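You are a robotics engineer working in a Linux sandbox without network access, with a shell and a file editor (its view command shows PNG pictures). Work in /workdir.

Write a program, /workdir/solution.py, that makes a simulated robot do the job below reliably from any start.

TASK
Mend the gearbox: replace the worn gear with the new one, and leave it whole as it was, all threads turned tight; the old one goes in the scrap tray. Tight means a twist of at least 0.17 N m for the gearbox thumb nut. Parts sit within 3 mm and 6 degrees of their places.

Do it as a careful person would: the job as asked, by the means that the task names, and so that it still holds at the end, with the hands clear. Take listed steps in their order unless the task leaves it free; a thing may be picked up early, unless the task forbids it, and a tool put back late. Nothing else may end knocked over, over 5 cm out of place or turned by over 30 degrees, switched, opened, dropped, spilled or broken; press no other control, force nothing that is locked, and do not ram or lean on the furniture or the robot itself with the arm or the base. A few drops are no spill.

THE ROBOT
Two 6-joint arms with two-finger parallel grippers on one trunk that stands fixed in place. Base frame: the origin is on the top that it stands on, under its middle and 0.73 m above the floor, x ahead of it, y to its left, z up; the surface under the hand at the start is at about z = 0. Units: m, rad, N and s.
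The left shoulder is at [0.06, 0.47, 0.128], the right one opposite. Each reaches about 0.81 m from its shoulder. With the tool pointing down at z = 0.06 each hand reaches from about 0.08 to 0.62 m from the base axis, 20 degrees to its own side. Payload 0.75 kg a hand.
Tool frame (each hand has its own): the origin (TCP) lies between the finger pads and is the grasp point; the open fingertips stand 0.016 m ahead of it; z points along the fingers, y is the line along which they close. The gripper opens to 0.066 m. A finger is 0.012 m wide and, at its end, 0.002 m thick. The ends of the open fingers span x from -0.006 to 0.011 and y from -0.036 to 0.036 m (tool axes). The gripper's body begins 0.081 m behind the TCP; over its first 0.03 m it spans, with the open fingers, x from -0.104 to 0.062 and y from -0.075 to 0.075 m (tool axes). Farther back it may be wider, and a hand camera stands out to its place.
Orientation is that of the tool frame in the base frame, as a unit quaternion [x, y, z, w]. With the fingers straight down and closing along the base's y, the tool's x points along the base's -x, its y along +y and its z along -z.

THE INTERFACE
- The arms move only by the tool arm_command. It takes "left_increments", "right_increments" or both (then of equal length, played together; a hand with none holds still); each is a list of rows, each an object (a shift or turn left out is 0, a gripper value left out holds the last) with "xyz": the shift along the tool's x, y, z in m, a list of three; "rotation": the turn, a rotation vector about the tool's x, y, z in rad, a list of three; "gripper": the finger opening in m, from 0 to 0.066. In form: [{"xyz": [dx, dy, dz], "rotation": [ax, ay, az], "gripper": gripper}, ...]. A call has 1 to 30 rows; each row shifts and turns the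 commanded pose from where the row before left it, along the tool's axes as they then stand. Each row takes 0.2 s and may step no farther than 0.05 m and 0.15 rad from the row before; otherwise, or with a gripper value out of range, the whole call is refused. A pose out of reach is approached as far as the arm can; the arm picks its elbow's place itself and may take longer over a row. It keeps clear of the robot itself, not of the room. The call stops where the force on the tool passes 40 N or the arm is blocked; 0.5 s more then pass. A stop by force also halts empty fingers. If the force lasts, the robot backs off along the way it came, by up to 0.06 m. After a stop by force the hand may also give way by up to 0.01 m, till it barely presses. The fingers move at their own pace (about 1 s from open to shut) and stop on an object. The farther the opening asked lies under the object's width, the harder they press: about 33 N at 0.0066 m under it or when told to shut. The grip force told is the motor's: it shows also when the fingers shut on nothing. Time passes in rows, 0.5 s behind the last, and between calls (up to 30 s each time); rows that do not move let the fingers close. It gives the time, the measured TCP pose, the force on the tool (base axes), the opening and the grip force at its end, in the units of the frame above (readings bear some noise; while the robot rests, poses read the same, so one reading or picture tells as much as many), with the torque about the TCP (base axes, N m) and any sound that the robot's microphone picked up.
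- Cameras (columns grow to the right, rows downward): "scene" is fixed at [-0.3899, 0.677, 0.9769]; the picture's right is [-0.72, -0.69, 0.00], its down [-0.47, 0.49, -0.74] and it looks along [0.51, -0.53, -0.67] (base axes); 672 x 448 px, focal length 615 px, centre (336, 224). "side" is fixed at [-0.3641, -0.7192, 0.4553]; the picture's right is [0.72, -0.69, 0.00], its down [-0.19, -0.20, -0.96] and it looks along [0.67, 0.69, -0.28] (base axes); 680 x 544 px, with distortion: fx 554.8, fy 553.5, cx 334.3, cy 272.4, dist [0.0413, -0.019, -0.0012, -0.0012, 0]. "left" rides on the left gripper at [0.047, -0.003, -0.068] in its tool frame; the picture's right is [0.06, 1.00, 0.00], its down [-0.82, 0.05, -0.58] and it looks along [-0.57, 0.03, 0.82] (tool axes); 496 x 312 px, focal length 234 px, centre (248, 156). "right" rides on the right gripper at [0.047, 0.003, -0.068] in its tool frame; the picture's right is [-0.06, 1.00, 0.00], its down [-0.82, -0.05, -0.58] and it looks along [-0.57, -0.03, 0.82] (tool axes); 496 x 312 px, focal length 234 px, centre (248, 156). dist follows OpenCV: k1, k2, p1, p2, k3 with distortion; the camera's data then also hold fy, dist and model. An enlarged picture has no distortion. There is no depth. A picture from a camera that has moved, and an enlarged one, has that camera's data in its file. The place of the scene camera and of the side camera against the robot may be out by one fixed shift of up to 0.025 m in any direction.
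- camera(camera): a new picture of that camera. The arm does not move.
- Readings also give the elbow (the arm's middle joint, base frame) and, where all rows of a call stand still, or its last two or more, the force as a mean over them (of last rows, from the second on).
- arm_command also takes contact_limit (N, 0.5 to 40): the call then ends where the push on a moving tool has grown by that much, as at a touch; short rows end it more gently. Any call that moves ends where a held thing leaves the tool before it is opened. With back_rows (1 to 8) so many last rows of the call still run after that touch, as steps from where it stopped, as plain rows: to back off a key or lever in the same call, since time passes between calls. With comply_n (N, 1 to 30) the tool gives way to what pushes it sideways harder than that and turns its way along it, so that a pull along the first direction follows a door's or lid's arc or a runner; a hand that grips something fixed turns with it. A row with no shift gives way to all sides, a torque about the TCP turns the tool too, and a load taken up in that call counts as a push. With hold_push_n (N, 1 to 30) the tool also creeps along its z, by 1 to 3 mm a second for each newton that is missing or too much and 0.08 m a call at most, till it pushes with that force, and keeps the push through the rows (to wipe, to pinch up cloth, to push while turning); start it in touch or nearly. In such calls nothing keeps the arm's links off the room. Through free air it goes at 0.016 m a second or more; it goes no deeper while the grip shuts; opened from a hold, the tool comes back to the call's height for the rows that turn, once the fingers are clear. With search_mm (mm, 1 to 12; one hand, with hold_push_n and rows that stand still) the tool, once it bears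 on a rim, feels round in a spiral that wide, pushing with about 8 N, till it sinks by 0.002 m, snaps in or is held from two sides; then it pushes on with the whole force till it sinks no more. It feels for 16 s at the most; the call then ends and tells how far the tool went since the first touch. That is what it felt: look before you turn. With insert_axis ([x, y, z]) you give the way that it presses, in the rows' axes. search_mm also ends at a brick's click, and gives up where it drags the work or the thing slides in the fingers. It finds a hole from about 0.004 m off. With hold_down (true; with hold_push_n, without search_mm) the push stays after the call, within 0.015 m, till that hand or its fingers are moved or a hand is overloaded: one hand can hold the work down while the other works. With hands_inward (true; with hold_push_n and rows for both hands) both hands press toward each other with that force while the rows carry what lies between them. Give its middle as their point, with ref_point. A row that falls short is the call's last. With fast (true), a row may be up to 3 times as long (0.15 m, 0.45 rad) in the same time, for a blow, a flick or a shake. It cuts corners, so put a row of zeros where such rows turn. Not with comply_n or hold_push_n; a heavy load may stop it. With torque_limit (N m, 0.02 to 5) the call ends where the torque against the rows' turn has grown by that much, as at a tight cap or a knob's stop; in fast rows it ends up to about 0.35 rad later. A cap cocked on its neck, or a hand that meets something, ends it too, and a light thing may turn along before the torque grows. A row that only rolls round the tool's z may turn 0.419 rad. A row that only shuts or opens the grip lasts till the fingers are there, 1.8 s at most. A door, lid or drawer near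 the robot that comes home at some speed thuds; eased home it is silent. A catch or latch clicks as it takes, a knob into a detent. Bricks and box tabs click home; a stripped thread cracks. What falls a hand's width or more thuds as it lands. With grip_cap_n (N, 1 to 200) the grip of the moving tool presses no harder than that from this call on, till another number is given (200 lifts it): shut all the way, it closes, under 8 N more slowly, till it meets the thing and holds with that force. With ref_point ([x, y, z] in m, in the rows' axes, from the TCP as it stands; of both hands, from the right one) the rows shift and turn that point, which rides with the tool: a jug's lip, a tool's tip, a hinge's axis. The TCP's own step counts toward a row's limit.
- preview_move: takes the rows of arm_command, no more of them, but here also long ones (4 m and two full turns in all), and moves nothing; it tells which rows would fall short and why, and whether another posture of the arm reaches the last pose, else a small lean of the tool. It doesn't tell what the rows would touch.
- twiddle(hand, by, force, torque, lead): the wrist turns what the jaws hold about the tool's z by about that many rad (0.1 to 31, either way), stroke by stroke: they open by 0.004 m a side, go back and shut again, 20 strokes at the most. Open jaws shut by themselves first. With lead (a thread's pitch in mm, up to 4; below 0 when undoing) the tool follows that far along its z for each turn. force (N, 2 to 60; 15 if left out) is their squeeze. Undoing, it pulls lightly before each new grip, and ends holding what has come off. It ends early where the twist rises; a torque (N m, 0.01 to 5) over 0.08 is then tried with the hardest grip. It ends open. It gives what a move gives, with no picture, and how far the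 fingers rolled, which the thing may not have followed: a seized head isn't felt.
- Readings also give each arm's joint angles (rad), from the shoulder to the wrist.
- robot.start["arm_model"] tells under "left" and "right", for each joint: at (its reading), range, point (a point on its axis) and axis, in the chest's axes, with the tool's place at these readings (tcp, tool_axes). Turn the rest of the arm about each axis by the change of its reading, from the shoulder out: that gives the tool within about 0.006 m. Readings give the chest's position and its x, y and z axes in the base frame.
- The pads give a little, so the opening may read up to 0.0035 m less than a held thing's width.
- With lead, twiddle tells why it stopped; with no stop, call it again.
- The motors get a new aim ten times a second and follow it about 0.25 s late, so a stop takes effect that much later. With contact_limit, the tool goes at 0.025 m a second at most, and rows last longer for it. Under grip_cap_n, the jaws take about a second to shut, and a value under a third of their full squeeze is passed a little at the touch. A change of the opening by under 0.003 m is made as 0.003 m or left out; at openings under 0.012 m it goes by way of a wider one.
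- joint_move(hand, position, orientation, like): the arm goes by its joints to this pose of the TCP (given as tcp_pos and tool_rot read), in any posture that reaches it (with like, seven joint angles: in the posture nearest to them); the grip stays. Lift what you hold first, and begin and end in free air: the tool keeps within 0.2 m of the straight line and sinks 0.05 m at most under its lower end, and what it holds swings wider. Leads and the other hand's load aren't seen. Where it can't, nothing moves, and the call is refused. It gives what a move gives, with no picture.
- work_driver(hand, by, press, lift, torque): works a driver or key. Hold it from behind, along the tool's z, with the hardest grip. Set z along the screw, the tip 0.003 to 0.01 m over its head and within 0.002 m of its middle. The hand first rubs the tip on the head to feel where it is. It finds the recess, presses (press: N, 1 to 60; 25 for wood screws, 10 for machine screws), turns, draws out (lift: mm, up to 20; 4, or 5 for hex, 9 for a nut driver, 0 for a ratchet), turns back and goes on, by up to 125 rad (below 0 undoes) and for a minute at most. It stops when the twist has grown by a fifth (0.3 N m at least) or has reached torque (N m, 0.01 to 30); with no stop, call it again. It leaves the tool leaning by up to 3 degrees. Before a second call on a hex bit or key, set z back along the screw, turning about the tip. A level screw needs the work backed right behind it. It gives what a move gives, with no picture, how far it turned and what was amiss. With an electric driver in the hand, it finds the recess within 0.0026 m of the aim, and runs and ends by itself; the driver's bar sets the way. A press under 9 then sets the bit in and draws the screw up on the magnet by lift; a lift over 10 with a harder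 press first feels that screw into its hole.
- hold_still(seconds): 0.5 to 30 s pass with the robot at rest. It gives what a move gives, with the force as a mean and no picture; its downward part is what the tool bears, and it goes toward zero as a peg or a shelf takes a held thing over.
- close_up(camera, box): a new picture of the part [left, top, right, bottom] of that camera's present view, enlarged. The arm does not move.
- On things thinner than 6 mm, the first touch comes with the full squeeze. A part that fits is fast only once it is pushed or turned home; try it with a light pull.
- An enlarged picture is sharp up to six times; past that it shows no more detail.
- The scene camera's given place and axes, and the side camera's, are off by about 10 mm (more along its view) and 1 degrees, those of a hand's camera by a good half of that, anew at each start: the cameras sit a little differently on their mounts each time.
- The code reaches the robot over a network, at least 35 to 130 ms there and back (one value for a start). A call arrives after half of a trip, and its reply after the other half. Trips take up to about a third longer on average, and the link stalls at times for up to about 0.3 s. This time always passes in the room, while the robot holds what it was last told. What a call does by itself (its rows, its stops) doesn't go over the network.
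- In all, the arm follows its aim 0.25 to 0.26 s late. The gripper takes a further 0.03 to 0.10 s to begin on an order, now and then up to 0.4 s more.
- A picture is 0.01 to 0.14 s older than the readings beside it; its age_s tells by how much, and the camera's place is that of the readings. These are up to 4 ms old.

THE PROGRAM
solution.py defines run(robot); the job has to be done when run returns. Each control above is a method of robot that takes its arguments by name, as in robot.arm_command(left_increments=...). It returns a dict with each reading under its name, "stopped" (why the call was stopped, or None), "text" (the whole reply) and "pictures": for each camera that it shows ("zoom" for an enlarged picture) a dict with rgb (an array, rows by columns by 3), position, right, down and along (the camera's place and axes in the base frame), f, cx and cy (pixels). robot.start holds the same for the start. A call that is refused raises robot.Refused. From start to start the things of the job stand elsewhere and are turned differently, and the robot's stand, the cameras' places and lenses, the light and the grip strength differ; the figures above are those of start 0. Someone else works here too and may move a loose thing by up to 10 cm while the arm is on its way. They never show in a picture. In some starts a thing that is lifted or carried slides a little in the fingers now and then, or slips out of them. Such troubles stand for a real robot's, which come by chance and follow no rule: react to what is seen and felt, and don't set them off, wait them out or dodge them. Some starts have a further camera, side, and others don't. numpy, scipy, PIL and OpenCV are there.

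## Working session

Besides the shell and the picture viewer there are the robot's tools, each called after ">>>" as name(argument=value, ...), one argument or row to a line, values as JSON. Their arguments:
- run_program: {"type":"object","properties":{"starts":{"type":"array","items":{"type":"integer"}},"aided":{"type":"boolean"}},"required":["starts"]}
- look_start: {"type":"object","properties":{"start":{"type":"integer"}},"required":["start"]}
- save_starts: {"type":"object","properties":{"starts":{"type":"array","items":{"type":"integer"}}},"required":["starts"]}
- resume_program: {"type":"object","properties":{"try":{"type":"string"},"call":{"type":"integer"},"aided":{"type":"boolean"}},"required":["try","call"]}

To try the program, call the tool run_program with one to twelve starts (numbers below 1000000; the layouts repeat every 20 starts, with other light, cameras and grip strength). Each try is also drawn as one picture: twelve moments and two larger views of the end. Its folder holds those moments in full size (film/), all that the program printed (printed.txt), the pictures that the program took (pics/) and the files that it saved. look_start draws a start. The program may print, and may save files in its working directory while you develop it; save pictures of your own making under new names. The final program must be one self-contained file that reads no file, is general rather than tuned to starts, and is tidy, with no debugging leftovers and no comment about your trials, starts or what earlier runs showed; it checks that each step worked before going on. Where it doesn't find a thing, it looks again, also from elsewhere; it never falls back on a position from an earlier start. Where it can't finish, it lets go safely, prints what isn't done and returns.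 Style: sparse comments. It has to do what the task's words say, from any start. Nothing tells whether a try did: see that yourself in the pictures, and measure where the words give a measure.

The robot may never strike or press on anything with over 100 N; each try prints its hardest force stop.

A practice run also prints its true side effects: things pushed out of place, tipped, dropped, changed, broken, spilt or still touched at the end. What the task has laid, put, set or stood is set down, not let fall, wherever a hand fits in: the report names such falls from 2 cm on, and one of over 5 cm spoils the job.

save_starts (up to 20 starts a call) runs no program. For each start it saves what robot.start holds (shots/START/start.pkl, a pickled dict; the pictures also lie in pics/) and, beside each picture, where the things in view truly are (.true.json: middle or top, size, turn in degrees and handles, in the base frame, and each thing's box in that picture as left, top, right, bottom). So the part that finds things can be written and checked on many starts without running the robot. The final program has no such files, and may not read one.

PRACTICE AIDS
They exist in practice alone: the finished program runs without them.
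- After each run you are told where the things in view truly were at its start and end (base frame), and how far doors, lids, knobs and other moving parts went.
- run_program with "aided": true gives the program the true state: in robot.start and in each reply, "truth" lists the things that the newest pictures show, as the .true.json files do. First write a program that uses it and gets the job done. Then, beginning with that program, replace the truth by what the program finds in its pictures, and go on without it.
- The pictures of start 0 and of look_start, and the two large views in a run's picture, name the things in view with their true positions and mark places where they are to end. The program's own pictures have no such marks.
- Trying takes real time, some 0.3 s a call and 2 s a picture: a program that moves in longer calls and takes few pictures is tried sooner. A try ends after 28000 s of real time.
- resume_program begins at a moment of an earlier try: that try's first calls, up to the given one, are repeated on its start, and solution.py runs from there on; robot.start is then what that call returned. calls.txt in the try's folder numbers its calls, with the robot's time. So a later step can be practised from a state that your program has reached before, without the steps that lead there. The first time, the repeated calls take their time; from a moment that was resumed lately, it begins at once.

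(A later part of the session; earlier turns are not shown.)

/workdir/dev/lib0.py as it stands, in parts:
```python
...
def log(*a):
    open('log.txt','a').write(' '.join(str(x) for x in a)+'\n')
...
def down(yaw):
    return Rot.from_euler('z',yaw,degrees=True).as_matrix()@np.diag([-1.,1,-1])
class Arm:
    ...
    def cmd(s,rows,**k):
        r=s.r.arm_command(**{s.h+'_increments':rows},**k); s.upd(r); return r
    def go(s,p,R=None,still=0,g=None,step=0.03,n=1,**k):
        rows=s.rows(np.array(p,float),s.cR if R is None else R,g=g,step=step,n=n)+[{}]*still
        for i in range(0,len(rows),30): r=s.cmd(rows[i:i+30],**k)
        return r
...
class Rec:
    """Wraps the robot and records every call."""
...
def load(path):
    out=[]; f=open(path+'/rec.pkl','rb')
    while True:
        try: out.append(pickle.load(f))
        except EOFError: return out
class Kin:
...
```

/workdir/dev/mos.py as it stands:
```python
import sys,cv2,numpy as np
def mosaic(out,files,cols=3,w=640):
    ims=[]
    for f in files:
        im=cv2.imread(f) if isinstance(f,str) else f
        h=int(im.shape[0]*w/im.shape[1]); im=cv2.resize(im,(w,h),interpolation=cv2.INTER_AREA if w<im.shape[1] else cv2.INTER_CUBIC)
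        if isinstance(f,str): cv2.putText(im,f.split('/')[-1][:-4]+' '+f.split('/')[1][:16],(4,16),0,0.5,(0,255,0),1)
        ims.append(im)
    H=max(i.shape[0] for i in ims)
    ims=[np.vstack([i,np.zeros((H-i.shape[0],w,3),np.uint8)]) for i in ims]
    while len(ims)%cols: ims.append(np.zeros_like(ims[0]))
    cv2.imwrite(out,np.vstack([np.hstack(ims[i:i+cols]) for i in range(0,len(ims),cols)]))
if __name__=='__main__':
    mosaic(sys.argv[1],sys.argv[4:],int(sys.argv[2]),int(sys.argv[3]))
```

```bash
cd /workdir; cat > dev/a1.py <<'E'
import sys; sys.path.insert(0,'dev')
from lib0 import *
C=load('runs/004_start4'); K=Kin(C[0][2]['arm_model']['left'])
b=np.array([ 1.2902,0.2224,1.5933,-0.0002,1.3267,-0.2813])
for n,k,r,t in C:
    if t is not None and n=='arm_command' and t[0] in (0,5):
        q=np.array(r['left_joint angles'])[K.I]
        print(t[0],round((t[1]-b)[t[0]]*1e3),np.round((q-b)*1e3).astype(int),r['left_tcp_pos'],r['left_elbow'],r['left_contact_force'])
C=None
E
python3 dev/a1.py;  grep -o 'step.*q \[[^]]*\]' runs/003_start4/log.txt | sed 's/left.*q//' | head -24 | paste - -
```

```text
0 4 [  5  29   4 -12  -1   5] [0.1754, 0.0721, 0.1219] [0.096, 0.3429, 0.404] [1.1, -2.0, -2.0]
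0 8 [  7  29   4 -12  -1   9] [0.1743, 0.072, 0.1221] [0.096, 0.3429, 0.404] [0.2, -1.7, -2.4]
0 12 [ 10  29   4 -12  -1   7] [0.173, 0.0714, 0.1225] [0.0951, 0.343, 0.4041] [1.1, -4.2, -0.4]
0 16 [ 19  28   4 -16  -1   9] [0.17, 0.0704, 0.1225] [0.094, 0.342, 0.404] [0.3, -0.6, -2.0]
0 20 [ 22  28   2 -12   1   3] [0.168, 0.0702, 0.1227] [0.094, 0.342, 0.404] [-1.1, -0.1, -3.1]
0 16 [ 21  28   2 -16   1   9] [0.1695, 0.0704, 0.1231] [0.094, 0.3429, 0.4041] [-0.3, -0.3, -1.7]
0 12 [ 21  28   2 -16   1   9] [0.1696, 0.0704, 0.1233] [0.094, 0.3429, 0.4041] [0.1, -1.7, -1.5]
0 8 [ 16  28   2 -16   1   5] [0.1716, 0.0709, 0.1236] [0.095, 0.3431, 0.4041] [0.6, -2.6, -1.5]
0 4 [  9  26   2 -10   1   5] [0.1736, 0.0715, 0.1238] [0.095, 0.3431, 0.4041] [-0.2, -1.0, -1.4]
0 0 [  3  26   0 -10   3   2] [0.1754, 0.0717, 0.124] [0.0961, 0.344, 0.4038] [-0.1, -1.6, -1.8]
0 -4 [  3  26   0 -14   3   5] [0.1763, 0.0719, 0.124] [0.0961, 0.344, 0.4038] [1.2, -5.5, 0.5]
0 -8 [ -2  26   2 -14   1   5] [0.1781, 0.0727, 0.1242] [0.0969, 0.3439, 0.4041] [0.0, -5.1, -0.2]
0 -12 [ -7  26   0 -14   3   5] [0.1799, 0.0736, 0.1245] [0.0969, 0.3439, 0.4041] [0.3, 0.1, -2.3]
0 -16 [ -9  26   0 -14   3   5] [0.1813, 0.0737, 0.1248] [0.0981, 0.3439, 0.4041] [-0.3, 0.4, -2.7]
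0 -20 [-14  24   0 -14   5   5] [0.1832, 0.0744, 0.125] [0.098, 0.345, 0.404] [0.1, 0.3, -2.3]
0 -16 [-14  24   0 -14   5   9] [0.1832, 0.0745, 0.1253] [0.098, 0.345, 0.404] [0.0, 0.2, -2.3]
0 -12 [-12  24  -1 -14   5   9] [0.1823, 0.0741, 0.1254] [0.098, 0.345, 0.404] [0.5, -0.3, -1.4]
0 -8 [ -7  24  -1 -14   6   9] [0.1804, 0.0735, 0.1257] [0.0969, 0.345, 0.4049] [0.5, -2.9, -1.6]
0 -4 [ -5  24  -1 -14   6   9] [0.1793, 0.073, 0.1256] [0.0969, 0.345, 0.4049] [0.7, -0.8, -1.6]
0 0 [  2  24  -1 -14   6   9] [0.1771, 0.0727, 0.126] [0.096, 0.344, 0.405] [-0.5, 1.0, -2.3]
5 8 [  3  10  -1 -14  -2  12] [0.1766, 0.0705, 0.1315] [0.095, 0.348, 0.4061] [0.4, -0.7, -0.5]
5 16 [  3  10  -1 -14   1  16] [0.1763, 0.071, 0.1315] [0.095, 0.348, 0.4061] [-1.1, 2.5, -1.9]
5 24 [  3  10  -1 -14   1  33] [0.1765, 0.0711, 0.1316] [0.095, 0.348, 0.4061] [0.3, 0.7, 0.5]
5 32 [  3  10  -1 -14   1  33] [0.1764, 0.0711, 0.1315] [0.095, 0.348, 0.4061] [0.3, 0.0, 0.0]
5 40 [  3  10  -1 -14   1  42] [0.1765, 0.0711, 0.1315] [0.095, 0.348, 0.4061] [0.0, -1.0, 0.7]
5 32 [  3  10  -1 -14   1  42] [0.1764, 0.0712, 0.1314] [0.095, 0.348, 0.4061] [0.8, -0.3, 0.0]
5 24 [  3  10  -1 -14   5  35] [0.176, 0.0718, 0.1315] [0.095, 0.348, 0.4061] [-1.4, 3.5, -1.9]
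5 16 [  3  10  -1 -14   5  31] [0.1761, 0.0719, 0.1315] [0.095, 0.348, 0.4061] [0.3, -0.4, 0.6]
5 8 [  3  10  -1 -16   5  17] [0.1762, 0.0719, 0.1315] [0.095, 0.348, 0.4061] [-0.3, 1.7, -0.4]
5 0 [  3  10  -1 -16   5  14] [0.1763, 0.0719, 0.1314] [0.095, 0.348, 0.4061] [0.9, -0.9, 1.0]
5 -8 [  3  10  -1 -12   1  -3] [0.1761, 0.071, 0.1312] [0.095, 0.348, 0.4061] [0.9, -1.8, 1.3]
5 -16 [  3  10  -1 -14   1  -5] [0.1763, 0.0711, 0.1311] [0.095, 0.348, 0.4061] [0.6, 0.4, 0.4]
5 -24 [  3  10  -1 -14   1 -10] [0.1763, 0.0712, 0.1311] [0.095, 0.348, 0.4061] [0.3, -0.8, 0.8]
5 -32 [  3  10  -1 -16   1 -21] [0.1764, 0.0712, 0.131] [0.095, 0.348, 0.4061] [0.1, 0.4, 1.2]
5 -40 [  3  10  -1 -16   1 -23] [0.1764, 0.0713, 0.1309] [0.095, 0.348, 0.4061] [0.1, -0.5, 0.6]
5 -32 [  5  10   0 -16   1 -24] [0.1764, 0.0713, 0.1309] [0.095, 0.348, 0.4061] [0.3, -1.3, 0.7]
5 -24 [  5  10   0 -16   1 -16] [0.1765, 0.0714, 0.1308] [0.095, 0.348, 0.4061] [-0.2, 0.2, -0.5]
5 -16 [  5  10   0 -17   1  -9] [0.1765, 0.0714, 0.1308] [0.095, 0.348, 0.4061] [1.0, -0.2, 0.9]
5 -8 [  3  10   0 -12   1  -3] [0.1761, 0.0713, 0.1308] [0.095, 0.348, 0.4061] [-0.9, 0.5, -0.3]
5 0 [  3  10   0 -12   1   7] [0.1763, 0.0714, 0.1308] [0.095, 0.348, 0.4061] [0.1, -1.7, 0.4]
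step 0 1  [ 1.295  0.213  0.     1.553 -0.014  1.375  1.295]	step 0 1  [ 1.292  0.215  0.     1.555 -0.014  1.375  1.295]
step 0 1  [ 1.29   0.215  0.     1.555 -0.014  1.375  1.293]	step 0 1  [ 1.288  0.215  0.     1.555 -0.014  1.375  1.292]
step 0 1  [ 1.285  0.216  0.     1.555 -0.014  1.375  1.29 ]	step 0 1  [ 1.283  0.216  0.     1.555 -0.014  1.375  1.286]
step 0 -1  [ 1.283  0.218  0.     1.553 -0.014  1.375  1.286]	step 0 -1  [ 1.283  0.218  0.     1.553 -0.014  1.375  1.286]
step 0 -1  [ 1.285  0.218  0.     1.553 -0.014  1.375  1.29 ]	step 0 -1  [ 1.286  0.218  0.     1.553 -0.014  1.375  1.292]
step 0 -1  [ 1.29   0.218  0.     1.555 -0.014  1.375  1.295]	step 0 -1  [ 1.29   0.218  0.     1.555 -0.014  1.374  1.295]
step 1 1  [ 1.292  0.218  0.     1.555 -0.014  1.374  1.295]	step 1 1  [ 1.292  0.218  0.     1.562 -0.014  1.374  1.295]
step 1 1  [ 1.292  0.218  0.     1.566 -0.014  1.374  1.295]	step 1 1  [ 1.292  0.218  0.     1.573 -0.014  1.37   1.295]
step 1 1  [ 1.292  0.218  0.     1.578 -0.014  1.37   1.295]	step 1 1  [ 1.292  0.218  0.     1.583 -0.014  1.368  1.295]
step 1 -1  [ 1.292  0.218  0.     1.583 -0.016  1.368  1.295]	step 1 -1  [ 1.292  0.216  0.     1.583 -0.016  1.368  1.295]
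step 1 -1  [ 1.292  0.216  0.     1.583 -0.016  1.368  1.295]	step 1 -1  [ 1.292  0.216  0.     1.581 -0.016  1.368  1.295]
step 1 -1  [ 1.292  0.216  0.     1.576 -0.016  1.368  1.297]	step 1 -1  [ 1.292  0.216  0.     1.574 -0.016  1.368  1.297]
```

```bash
cd /workdir; cat > solution.py <<'E'
import sys,os,time
sys.path.insert(0,'/workdir/dev')
from lib0 import *
def run(robot):
    robot=Rec(robot)
    T={o['name']:o for o in robot.start['truth']}
    m=np.array(T['middle gear']['centre'])
    L=Arm(robot,'left'); K=Kin(robot.start['arm_model']['left'])
    L.go([m[0],m[1]+0.036,0.135],down(-90),g=0.04,still=3)
    b=L.q[K.I]; p0=L.p.copy()
    def st(t): log(t,np.round((L.q[K.I]-b)*1e3).astype(int),np.round((L.p-p0)*1e3,1),L.F)
    for i in range(5): L.cmd([{}]); st('still')
    for s in (1,-1):
        for i in range(6): L.cmd([{'rotation':[0,0,0.008*s]}]); st(f'roll {s}')
    for s in (1,-1):
        for i in range(6): L.cmd([{'rotation':[0,0,0.008*s]},{}]); st(f'roll+still {s}')
    for s in (1,-1):
        for i in range(6): L.cmd([{'xyz':[0,0.001*s,0]}]); st(f'x {s}')
    for s in (1,-1):
        for i in range(6): L.cmd([{'xyz':[0,0.001*s,0]},{}]); st(f'x+still {s}')
    for s in (1,-1):
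        for i in range(6): L.cmd([{'xyz':[0,0.0003*s,0]}]*5); st(f'x5 {s}')
E
```

```text
(no output)
```

>>> run_program(
  starts=[4,0],
  aided=true,
)

```text
start 4: the program ran to its end; ended at 68 s after 66 calls; force stops 0; side effects: none; picture: runs/005_start4/film.png
truly, at the start (base frame, m): output gear middle [0.175, -0.001, 0.048], turned -90.0 degrees; new gear middle [0.248, -0.208, 0.014], turned 92.0 degrees; middle gear middle [0.175, 0.035, 0.058], turned -90.0 degrees; bearing bridge middle [0.175, 0.035, 0.077], turned -90.0 degrees; gearbox thumb nut middle [0.175, 0.123, 0.089], turned -90.0 degrees; gearbox thumb nut middle [0.175, -0.053, 0.089], turned -90.0 degrees; worn gear middle [0.175, 0.071, 0.053], turned -90.0 degrees; scrap top [0.175, 0.213, 0.013], turned -90.0 degrees; dust cloth middle [0.351, 0.424, 0.001], its own corners [[0.218, 0.56, 0.002], [0.214, 0.3, 0.001], [0.477, 0.293, 0.001], [0.48, 0.553, 0.002]], 100% lying open; scrap tray middle [0.175, 0.213, 0.02], turned -90.0 degrees
truly, at the end (base frame, m): output gear middle [0.175, -0.001, 0.048], turned -90.0 degrees; new gear middle [0.248, -0.208, 0.014], turned 92.0 degrees; middle gear middle [0.175, 0.035, 0.058], turned -90.0 degrees; bearing bridge middle [0.175, 0.035, 0.077], turned -90.0 degrees; gearbox thumb nut middle [0.175, 0.123, 0.089], turned -90.0 degrees; gearbox thumb nut middle [0.175, -0.053, 0.089], turned -90.0 degrees; worn gear middle [0.175, 0.071, 0.053], turned -90.0 degrees; scrap top [0.175, 0.213, 0.013], turned -90.0 degrees; gearbox case middle [0.2, 0.035, 0.049], turned -90.0 degrees; gearbox board middle [0.21, 0.035, 0.005], turned -90.0 degrees; scrap tray middle [0.175, 0.213, 0.02], turned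 -90.0 degrees; gearbox leaflet middle [0.488, 0.035, 0.133], turned -91.0 degrees; dust cloth middle [0.351, 0.424, 0.001], its own corners [[0.218, 0.56, 0.002], [0.214, 0.3, 0.001], [0.477, 0.293, 0.001], [0.48, 0.553, 0.002]], 100% lying open

start 0: the program ran to its end; ended at 67 s after 66 calls; force stops 0; side effects: none; picture: runs/005_start0/film.png
truly, at the start (base frame, m): output gear middle [0.175, -0.001, 0.048], turned -90.0 degrees; new gear middle [0.295, -0.178, 0.019], turned 165.0 degrees; middle gear middle [0.175, 0.035, 0.058], turned -90.0 degrees; bearing bridge middle [0.175, 0.035, 0.077], turned -90.0 degrees; gearbox thumb nut middle [0.175, 0.123, 0.089], turned -90.0 degrees; gearbox thumb nut middle [0.175, -0.053, 0.089], turned -90.0 degrees; worn gear middle [0.175, 0.071, 0.053], turned -90.0 degrees; scrap top [0.175, 0.213, 0.013], turned -90.0 degrees; scrap tray middle [0.175, 0.213, 0.02], turned -90.0 degrees; dust cloth middle [0.351, 0.424, 0.001], its own corners [[0.218, 0.56, 0.002], [0.214, 0.3, 0.001], [0.477, 0.293, 0.001], [0.48, 0.553, 0.002]], 100% lying open; gearbox case middle [0.2, 0.035, 0.049], turned -90.0 degrees; gearbox leaflet middle [0.486, 0.026, 0.133], turned -91.0 degrees
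truly, at the end (base frame, m): output gear middle [0.175, -0.001, 0.048], turned -90.0 degrees; new gear middle [0.295, -0.178, 0.019], turned 165.0 degrees; middle gear middle [0.175, 0.035, 0.058], turned -90.0 degrees; bearing bridge middle [0.175, 0.035, 0.077], turned -90.0 degrees; gearbox thumb nut middle [0.175, 0.123, 0.089], turned -90.0 degrees; gearbox thumb nut middle [0.175, -0.053, 0.089], turned -90.0 degrees; worn gear middle [0.175, 0.071, 0.053], turned -90.0 degrees; scrap top [0.175, 0.213, 0.013], turned -90.0 degrees; gearbox case middle [0.2, 0.035, 0.049], turned -90.0 degrees; gearbox board middle [0.21, 0.035, 0.005], turned -90.0 degrees; scrap tray middle [0.175, 0.213, 0.02], turned -90.0 degrees; gearbox leaflet middle [0.486, 0.026, 0.133], turned -91.0 degrees; dust cloth middle [0.351, 0.424, 0.001], its own corners [[0.218, 0.56, 0.002], [0.214, 0.3, 0.001], [0.477, 0.293, 0.001], [0.48, 0.553, 0.002]], 100% lying open
```

```bash
cd /workdir; paste runs/005_start4/log.txt <(sed 's/^[^[]*//' runs/005_start0/log.txt) | tr -s ' '
```

```text
still [2 0 0 0 0 0] [ 0.1 -0.2 0.1] [-1.6 6.8 -0.2]	[ 0 0 0 0 -2 0] [ 0.1 -0.2 0.1] [-1.8 5.7 -0.9]
still [ 2 2 -1 0 0 0] [ 0.1 -0.5 0.3] [-1.2 6.7 -0.7]	[ 0 0 0 0 -2 0] [ 0.1 -0.4 0.1] [-2.1 5.1 -0.6]
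still [ 2 2 -1 0 0 0] [ 0.2 -0.6 0.4] [-1.5 5. -0.3]	[ 0 1 -2 0 -2 0] [ 0. -0.5 0.2] [-2. 5.6 -0.5]
still [ 2 2 -3 -2 -2 -2] [ 0.3 -0.8 0.5] [-2.8 4.6 -1. ]	[ 2 1 -2 0 -2 0] [ 0. -0.7 0.3] [-1.4 4.9 -0.2]
still [ 2 2 -3 -2 -2 -3] [ 0.3 -1. 0.5] [-0.8 4.8 -0.1]	[ 2 1 -2 0 -2 0] [ 0. -0.8 0.3] [-1.1 5. -0.6]
roll 1 [ 2 2 -3 -2 -2 -14] [ 0.2 -1.3 0.5] [-1.2 5.2 -1.3]	[ 2 3 -4 2 -2 -16] [ 0.1 -1.3 -0.6] [-0.7 3.3 -0.3]
roll 1 [ 2 2 -5 -2 -2 -14] [ 0.2 -1.4 0.6] [-0.9 4.7 -0.3]	[ 2 5 -4 2 -3 -19] [ 0.2 -1.7 -0.6] [-0.1 3.6 0.4]
roll 1 [ 4 2 -5 -2 -2 -22] [-0.2 -1.7 0.6] [-0.4 2.5 1. ]	[ 2 5 -4 2 -3 -26] [ 0. -1.9 -0.5] [-1.1 4.1 0.3]
roll 1 [ 4 2 -5 -4 -3 -35] [ 0. -1.8 0.7] [0.7 0.8 1.7]	[ 2 5 -6 2 -3 -33] [-0.1 -2. -0.4] [-0.9 4.6 -0.9]
roll 1 [ 4 2 -5 -4 -3 -45] [ 0.1 -2. 0.6] [-0.7 1.9 0.6]	[ 2 5 -6 0 -7 -37] [ 0.5 -2.7 -0.5] [-1.1 4.4 -1.4]
roll 1 [ 4 4 -5 -4 -3 -45] [ 0.1 -2.1 0.6] [-0.1 1. 0.9]	[ 2 7 -6 0 -5 -49] [ 0.5 -2.4 -0.8] [-1.1 5.2 -1.3]
roll -1 [ 4 4 -5 -4 -5 -45] [ 0.1 -2.1 0.5] [0.4 1. 0.7]	[ 2 7 -6 0 -5 -49] [ 0.5 -2.5 -0.8] [-1.7 3.9 -0.7]
roll -1 [ 4 4 -5 -4 -5 -45] [-0.1 -2.3 0.5] [-1.4 6.5 -1.8]	[ 2 7 -6 2 -5 -46] [ 0.4 -2.6 -0.8] [-1.3 4.6 -0.4]
roll -1 [ 4 4 -5 -4 -5 -36] [ 0.1 -2.4 0.8] [-0.1 1.2 -0.5]	[ 2 7 -6 2 -5 -40] [ 0.3 -2.7 -0.8] [0.2 0.9 1.1]
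roll -1 [ 4 4 -5 -2 -5 -29] [-0.2 -2.6 0.8] [-1.6 3.9 -1. ]	[ 2 7 -6 2 -5 -32] [ 0.1 -2.7 -0.9] [-0.7 0.9 1.1]
roll -1 [ 4 4 -5 0 -5 -24] [-0.3 -2.7 0.8] [-0.1 2.3 -0.1]	[ 2 7 -6 4 -5 -21] [ 0.1 -2.8 -0.9] [-1.5 3.6 0. ]
roll -1 [ 4 4 -5 0 -7 -15] [-0.3 -3. 0.5] [-0.6 0.9 -0.6]	[ 2 7 -7 4 -5 -11] [ 0. -2.8 -0.9] [-1.4 4.2 -0.7]
roll+still 1 [ 4 4 -5 0 -7 -15] [-0.3 -3. 0.4] [-0.8 2. -0.3]	[ 3 7 -7 0 -7 -12] [-0.4 -3.1 -1.1] [0.2 0.7 0.9]
roll+still 1 [ 4 4 -5 0 -5 -22] [-0.5 -3. 0.4] [-0.7 1.7 0.4]	[ 3 7 -7 0 -7 -23] [-0.5 -3.1 -1.2] [-0.8 0.3 1.2]
roll+still 1 [ 4 4 -5 0 -9 -26] [-0.2 -3.5 0.2] [ 0.7 -3.4 1.7]	[ 3 7 -7 0 -7 -32] [-0.5 -3.1 -1.2] [-2.1 4.2 -0.2]
roll+still 1 [ 4 4 -5 2 -9 -35] [-0.4 -3.5 0.1] [-0.8 0.1 1.2]	[ 3 8 -7 0 -7 -32] [-0.4 -3.2 -1.2] [-1.9 5.1 -1. ]
roll+still 1 [ 4 4 -5 2 -9 -43] [-0.5 -3.4 0. ] [-0.9 0.1 1. ]	[ 3 8 -7 2 -7 -40] [-0.4 -3.2 -1.3] [-0.6 0.2 1.8]
roll+still 1 [ 4 4 -5 2 -9 -54] [-0.7 -3.6 0.2] [-0.1 0.5 1.8]	[ 3 8 -7 2 -7 -51] [-0.4 -3.1 -1.4] [-1. 1.2 1.2]
roll+still -1 [ 4 6 -5 2 -9 -54] [-0.7 -3.5 0.1] [-0.8 1. 1.1]	[ 2 8 -7 2 -5 -51] [-0.4 -3.1 -1.5] [-1.6 0. 1.1]
roll+still -1 [ 4 6 -5 -4 -9 -42] [ 0.1 -3.1 -0.4] [-0.5 -0.6 1.5]	[ 2 8 -7 4 -5 -49] [ 0.1 -3. -1.5] [-1.9 2.5 -0.5]
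roll+still -1 [ 4 6 -3 -2 -9 -35] [-0.2 -3.1 -0.4] [-0.9 0.9 -0.4]	[ 2 8 -7 4 -5 -37] [ 0. -3. -1.5] [-0.8 1.7 -0.3]
roll+still -1 [ 4 6 -5 0 -9 -29] [-0.4 -3.1 -0.5] [-1.1 3.3 -1. ]	[ 2 8 -7 0 -5 -21] [ 0.1 -2.7 -1.6] [-1.7 5.1 -1.1]
roll+still -1 [ 4 6 -5 0 -7 -19] [-0.1 -3. -0.4] [-0.6 3.4 -1.3]	[ 2 8 -7 0 -7 -16] [ 0.3 -3.2 -1.4] [ 0.1 -1.1 0.9]
roll+still -1 [ 4 6 -5 0 -7 -10] [ 0. -2.9 -0.4] [ 0.7 -1.1 2.1]	[ 2 8 -7 0 -7 -11] [ 0.3 -3.2 -1.5] [-1. 1.6 -0.2]
x 1 [ 4 6 -3 0 -7 -10] [ 0. -2.9 -0.5] [-0.2 -0.1 0.7]	[ 0 8 -7 0 -7 -11] [ 0.7 -3.1 -1.5] [-1.5 2.9 0.3]
x 1 [ 4 6 -3 0 -9 -10] [ 0.2 -2.9 -0.5] [-0.9 0.9 0.5]	[ 0 8 -7 0 -5 -11] [ 1.3 -2.8 -1.6] [-1.2 3.6 -0.4]
x 1 [ 2 6 -3 0 -9 -12] [ 0.9 -2.6 -0.6] [-0.5 -0.2 1.4]	[ -4 10 -7 0 -5 -12] [ 2.3 -2.6 -1.6] [-2.3 5.6 -0.6]
x 1 [ 0 6 -3 0 -9 -12] [ 1.1 -2.6 -0.6] [-0.1 1.6 0.5]	[ -5 10 -9 0 -5 -14] [ 3.2 -2.4 -1.4] [-1.7 5.8 -1.3]
x 1 [ -3 6 -5 0 -9 -17] [ 2.5 -2. -0.4] [-0.9 2.1 0.3]	[ -9 10 -9 0 -5 -18] [ 4.3 -2.1 -1.3] [-1.8 5.7 -1.3]
x 1 [ -5 6 -5 -2 -9 -19] [ 3.5 -2. -0.5] [-1.2 3.7 0. ]	[-11 10 -9 2 -5 -19] [ 5.2 -1.9 -1.2] [-2.3 6. -1.1]
x -1 [ -7 6 -5 -2 -9 -21] [ 3.8 -2. -0.4] [-1.5 3.6 -0.1]	[-11 10 -11 2 -3 -19] [ 5.3 -2.1 -1.1] [-1. 5.3 -0.7]
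x -1 [ -7 6 -5 -2 -9 -21] [ 3.8 -2.1 -0.4] [-0.1 2.5 -0.6]	[-11 10 -11 2 -3 -19] [ 5.3 -2.2 -1. ] [-0.7 4.5 -0.6]
x -1 [ -5 6 -5 -2 -9 -19] [ 3.6 -2.2 -0.4] [ 0.3 -0.1 -0.2]	[-11 10 -11 2 -3 -19] [ 4.9 -2.4 -1. ] [-0.6 4.4 0.2]
x -1 [ -2 6 -5 -2 -9 -14] [ 1.8 -2.8 -0.5] [ 0.4 -0.4 -0.1]	[ -7 10 -12 2 -3 -18] [ 4. -2.7 -1.2] [-0.4 0.9 0.3]
x -1 [ -2 6 -5 -2 -9 -14] [ 1.7 -2.9 -0.6] [0.3 1.2 0. ]	[ -5 10 -11 2 -3 -16] [ 3.1 -2.9 -1.4] [0.5 0.9 2.4]
x -1 [ 4 6 -5 -2 -9 -10] [ 0.4 -3.3 -0.8] [ 0.7 -0.9 1.3]	[ -4 12 -11 2 -3 -12] [ 2. -3.3 -1.2] [-0.9 1.3 1.1]
x+still 1 [ 4 7 -5 -2 -9 -10] [ 0.4 -3.2 -0.9] [-0.4 -1.3 0.5]	[ -4 12 -11 2 -3 -12] [ 1.9 -3.3 -1.2] [0.4 1.9 0.3]
x+still 1 [ 4 7 -5 -2 -9 -10] [ 0.4 -3.2 -1. ] [ 0.3 -0.6 1.5]	[ -4 12 -11 2 -3 -12] [ 1.9 -3.3 -1.3] [-0.6 1.1 0.4]
x+still 1 [ 2 7 -5 -2 -9 -12] [ 0.7 -3.1 -1.1] [-1.3 1.9 -0.8]	[ -4 12 -11 2 -3 -12] [ 2.3 -3.1 -1.3] [-1.7 2.9 -0.4]
x+still 1 [ -2 7 -5 -2 -10 -15] [ 2.3 -2.7 -0.8] [-0.8 2.5 0.6]	[ -7 12 -12 2 -3 -16] [ 3.4 -2.8 -1.4] [-1.8 4.8 -0.2]
x+still 1 [ -3 7 -5 -2 -10 -17] [ 2.6 -2.8 -0.7] [-1.4 2.5 -2.1]	[ -9 12 -12 2 -3 -18] [ 4.5 -2.7 -1.1] [-2.4 4.3 -2.1]
x+still 1 [ -5 7 -5 -2 -10 -19] [ 3.6 -2.6 -0.9] [-2.4 4.3 -0.6]	[-11 12 -12 2 -3 -19] [ 5.4 -2.6 -1.3] [-2.1 4.5 -0.6]
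x+still -1 [ -5 7 -7 -2 -10 -19] [ 3.8 -2.6 -0.9] [0.1 1.8 0.2]	[-11 12 -14 2 -2 -19] [ 5.5 -2.7 -1.3] [-1.6 4.1 -1.4]
x+still -1 [ -5 7 -7 -2 -10 -19] [ 3.8 -2.7 -0.9] [0. 1.1 0.7]	[-11 12 -14 2 -2 -19] [ 5.5 -2.8 -1.3] [-1.5 3.5 0.4]
x+still -1 [ -5 7 -7 -2 -10 -19] [ 3.7 -2.7 -0.9] [0.3 1.3 1.5]	[ -9 14 -14 2 -2 -19] [ 4.5 -3. -1.4] [0.1 1.2 0.3]
x+still -1 [ -3 7 -7 -2 -10 -17] [ 3. -2.7 -0.9] [ 0.8 -1.3 2.6]	[ -5 14 -14 2 -2 -16] [ 3.5 -3.2 -1.2] [ 0.3 -1.3 0.2]
x+still -1 [ -2 7 -5 -2 -10 -15] [ 2.2 -3. -1.2] [ 0.6 -1.9 0.6]	[ -5 14 -14 2 -2 -16] [ 3.2 -3.2 -1.4] [ 1.4 -0.7 1.5]
x+still -1 [ 0 7 -5 -2 -10 -12] [ 1.3 -3.3 -1.2] [ 1.4 -1.4 1.6]	[ -2 14 -12 2 -2 -11] [ 1.3 -3.5 -1.9] [ 1.6 -1.2 1.4]
x5 1 [ 2 7 -5 -2 -10 -12] [ 1.2 -3.2 -1.4] [ 0.8 -0.4 0.4]	[ -2 14 -12 2 -2 -11] [ 1.3 -3.4 -2.1] [-2. 2.5 -1. ]
x5 1 [ 0 7 -5 -2 -10 -12] [ 1.2 -3.2 -1.4] [-0.9 1.6 -0.4]	[ -5 14 -12 2 -2 -14] [ 2.8 -3.1 -1.9] [0.7 0. 0.9]
x5 1 [ -2 7 -5 -2 -10 -14] [ 1.9 -3.1 -1.3] [-2.1 3.6 -1.3]	[ -7 14 -12 2 -2 -18] [ 3.9 -2.7 -2. ] [-0.6 4. -1.7]
x5 1 [ -5 7 -7 -2 -10 -19] [ 4. -2.8 -0.9] [-0.3 0.8 1.2]	[-11 14 -14 2 -2 -21] [ 5.4 -2.5 -1.8] [-0.9 3.6 0.4]
x5 1 [ -9 9 -7 -2 -10 -22] [ 5.1 -2.4 -0.9] [-2.2 3.7 -0.4]	[-14 14 -14 2 -2 -23] [ 6.4 -2.3 -1.9] [-1.1 3.8 0.3]
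x5 1 [-10 9 -8 -2 -10 -26] [ 6.1 -2.6 -0.8] [-1.3 5.2 -2.2]	[-18 15 -14 2 -2 -26] [ 8.3 -2.1 -1.6] [-1.6 4.1 -1.3]
x5 -1 [-10 9 -8 -2 -10 -26] [ 6.2 -2.9 -0.6] [-0.7 2.3 -0.5]	[-18 15 -16 2 -2 -26] [ 8.4 -2.2 -1.6] [-0.8 4.2 -1.8]
x5 -1 [-10 9 -8 -2 -10 -26] [ 6.2 -2.9 -0.6] [-0.2 0.8 0.8]	[-16 15 -16 2 -2 -26] [ 7.9 -2.5 -1.8] [-0.6 2.5 0. ]
x5 -1 [ -9 9 -8 -2 -10 -24] [ 5.4 -2.9 -0.9] [ 1. -0.2 1.3]	[-12 15 -16 2 -2 -23] [ 6.2 -2.7 -1.8] [-0.5 0.1 0.4]
x5 -1 [ -5 9 -8 -2 -10 -19] [ 4.1 -3.2 -0.8] [1.3 0.3 1.5]	[ -9 15 -16 2 -2 -19] [ 5. -3.1 -2.1] [1.5 0.4 0.3]
x5 -1 [ -2 9 -8 -2 -10 -15] [ 2.8 -3.5 -0.9] [-0.4 -0.1 0. ]	[ -7 15 -16 2 -2 -16] [ 3.7 -3.6 -2.1] [ 0.7 -1.9 1.6]
x5 -1 [ 2 9 -7 -2 -10 -12] [ 1.1 -4. -1.2] [ 1.8 -3.2 2. ]	[ -4 15 -14 2 -2 -12] [ 1.8 -3.4 -2.6] [ 1.2 -1.5 1.7]
```

```bash
cd /workdir
python3 -c "
import pickle,numpy as np,cv2
ims=[]
for s in range(0,12):
    d=pickle.load(open(f'shots/{s}/start.pkl','rb'))
    for h in ['left','right']:
        im=d['pictures'][h]['rgb'][:,:,::-1].copy(); ims.append(im)
cv2.imwrite('view/a.png',np.vstack([np.hstack(ims[i*4:i*4+4]) for i in range(5)]))
"
```

```text
(no output)
```

View /workdir/view/a.png

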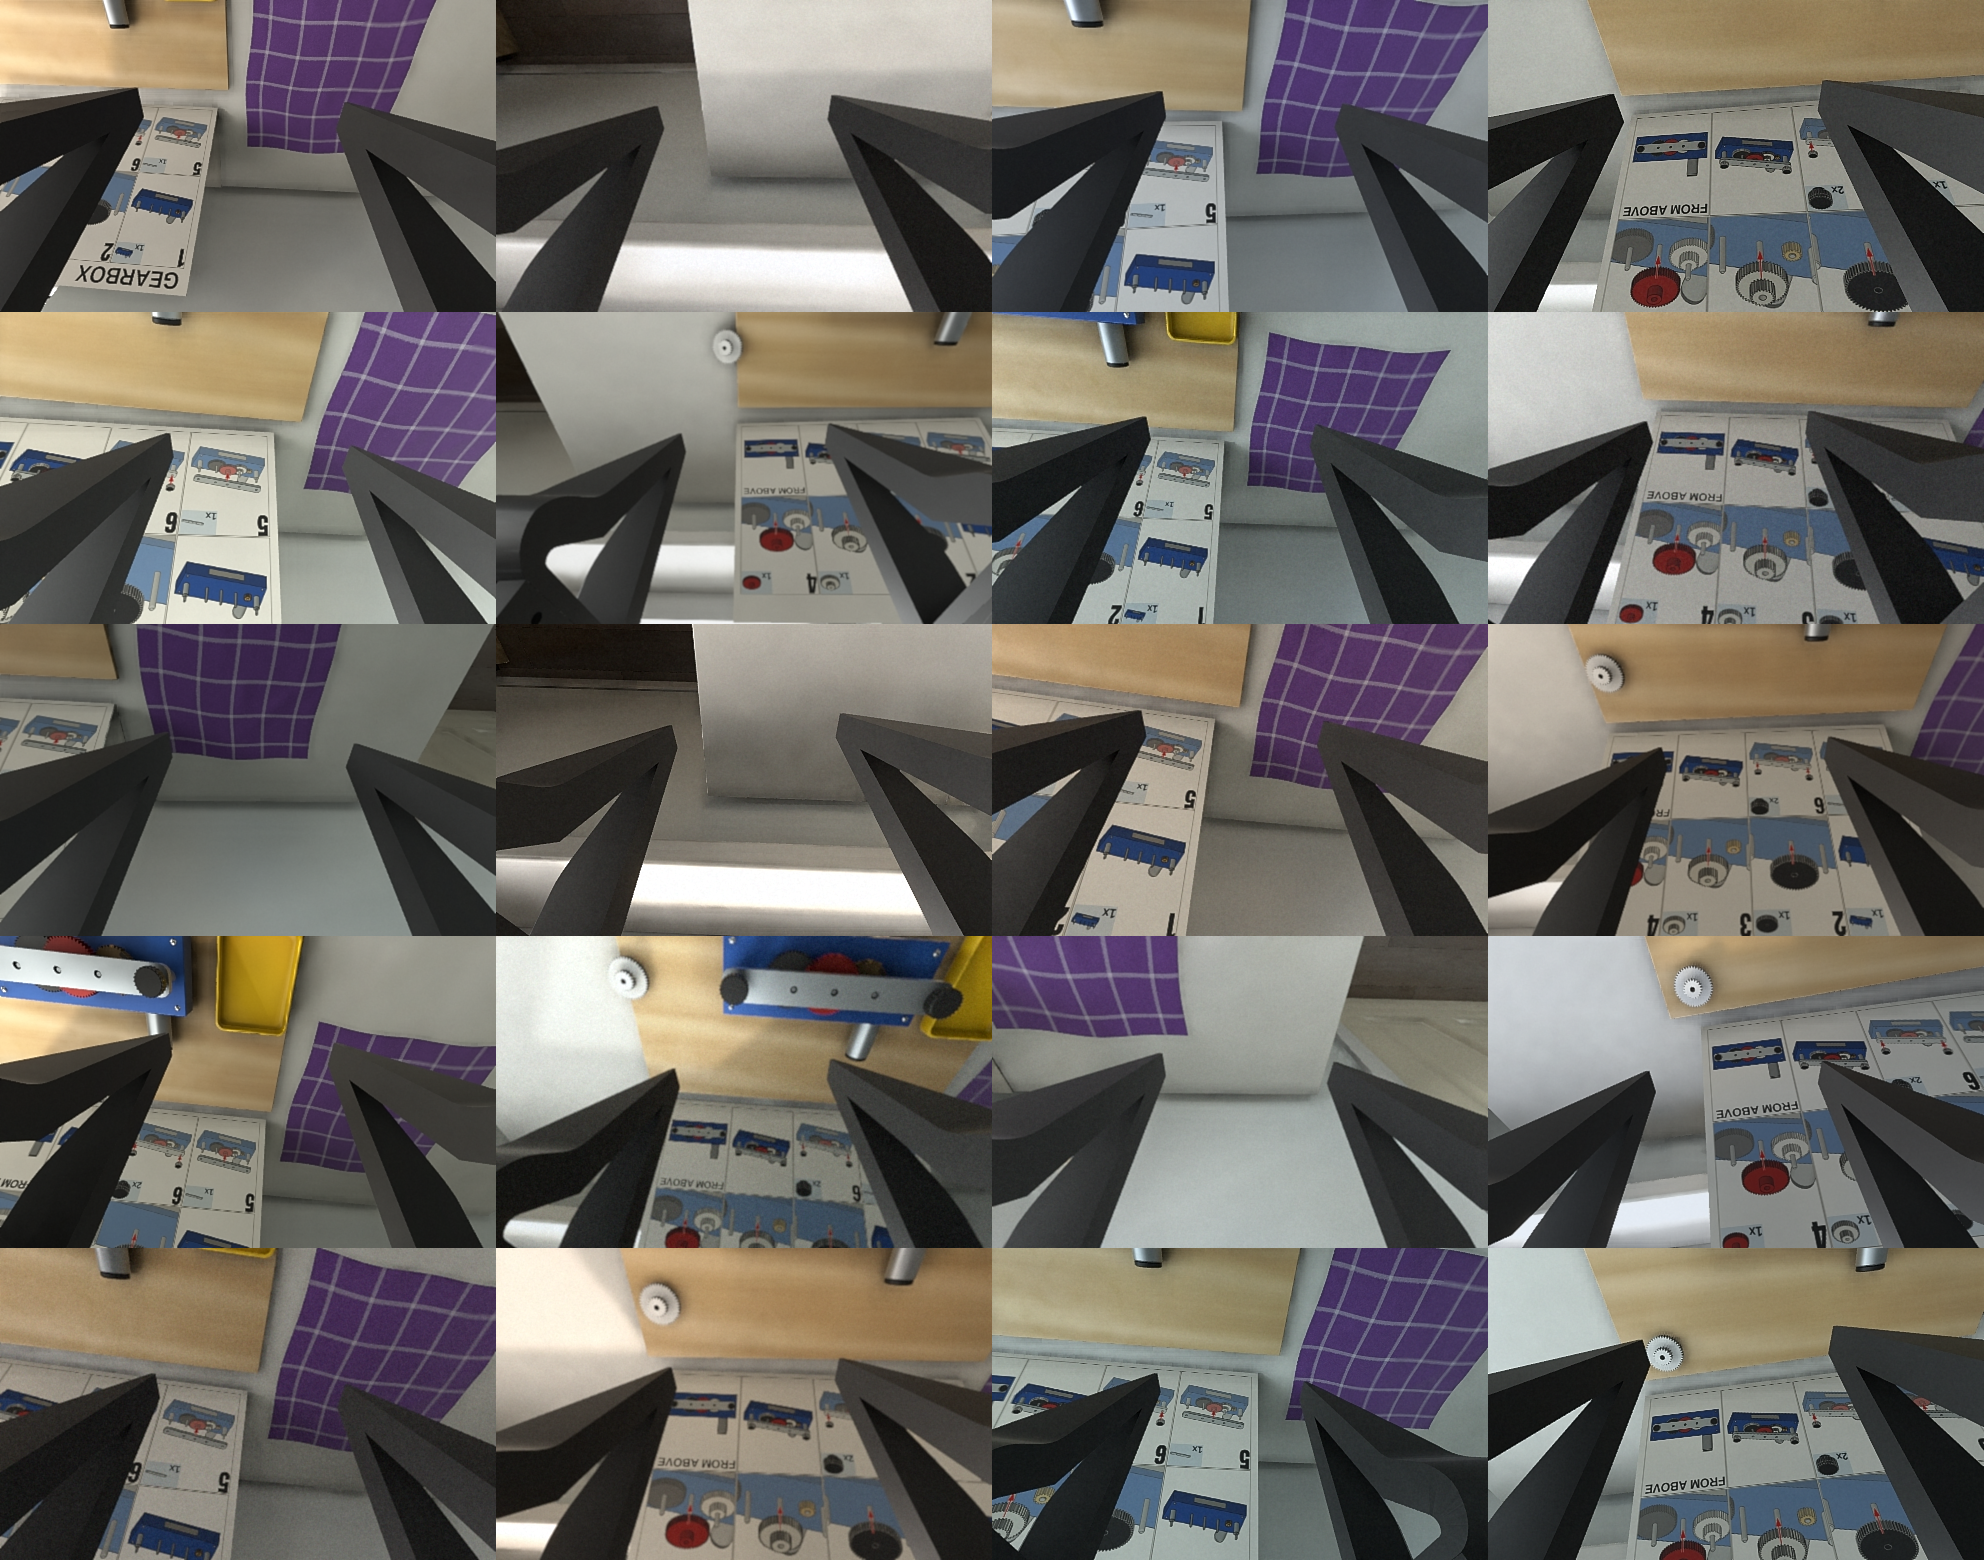

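```bash
cd /workdir; python3 -c "
import pickle,numpy as np,cv2
def grid(im,s,x0,y0,x1,y1,st=20):
    c=cv2.resize(im[y0:y1,x0:x1],None,fx=s,fy=s,interpolation=cv2.INTER_CUBIC)
    c=(255*(c/255.)**0.6).astype(np.uint8)
    for x in range((x0//st+1)*st,x1,st): cv2.line(c,((x-x0)*s,0),((x-x0)*s,8),(0,255,0)); cv2.putText(c,str(x),((x-x0)*s-10,20),0,0.4,(0,255,0))
    for y in range((y0//st+1)*st,y1,st): cv2.line(c,(0,(y-y0)*s),(8,(y-y0)*s),(0,255,0)); cv2.putText(c,str(y),(10,(y-y0)*s+4),0,0.4,(0,255,0))
    return c
a=grid(cv2.imread('runs/003_start4/pics/005_left.png'),3,0,80,496,312)
b=grid(cv2.imread('runs/003_start4/pics/051_left.png'),3,0,80,496,312)
c=grid(cv2.imread('runs/003_start4/pics/052_zoom.png'),3,0,200,496,312)
cv2.imwrite('view/a.png',np.vstack([a,b,c]))
"
```

```text
(no output)
```

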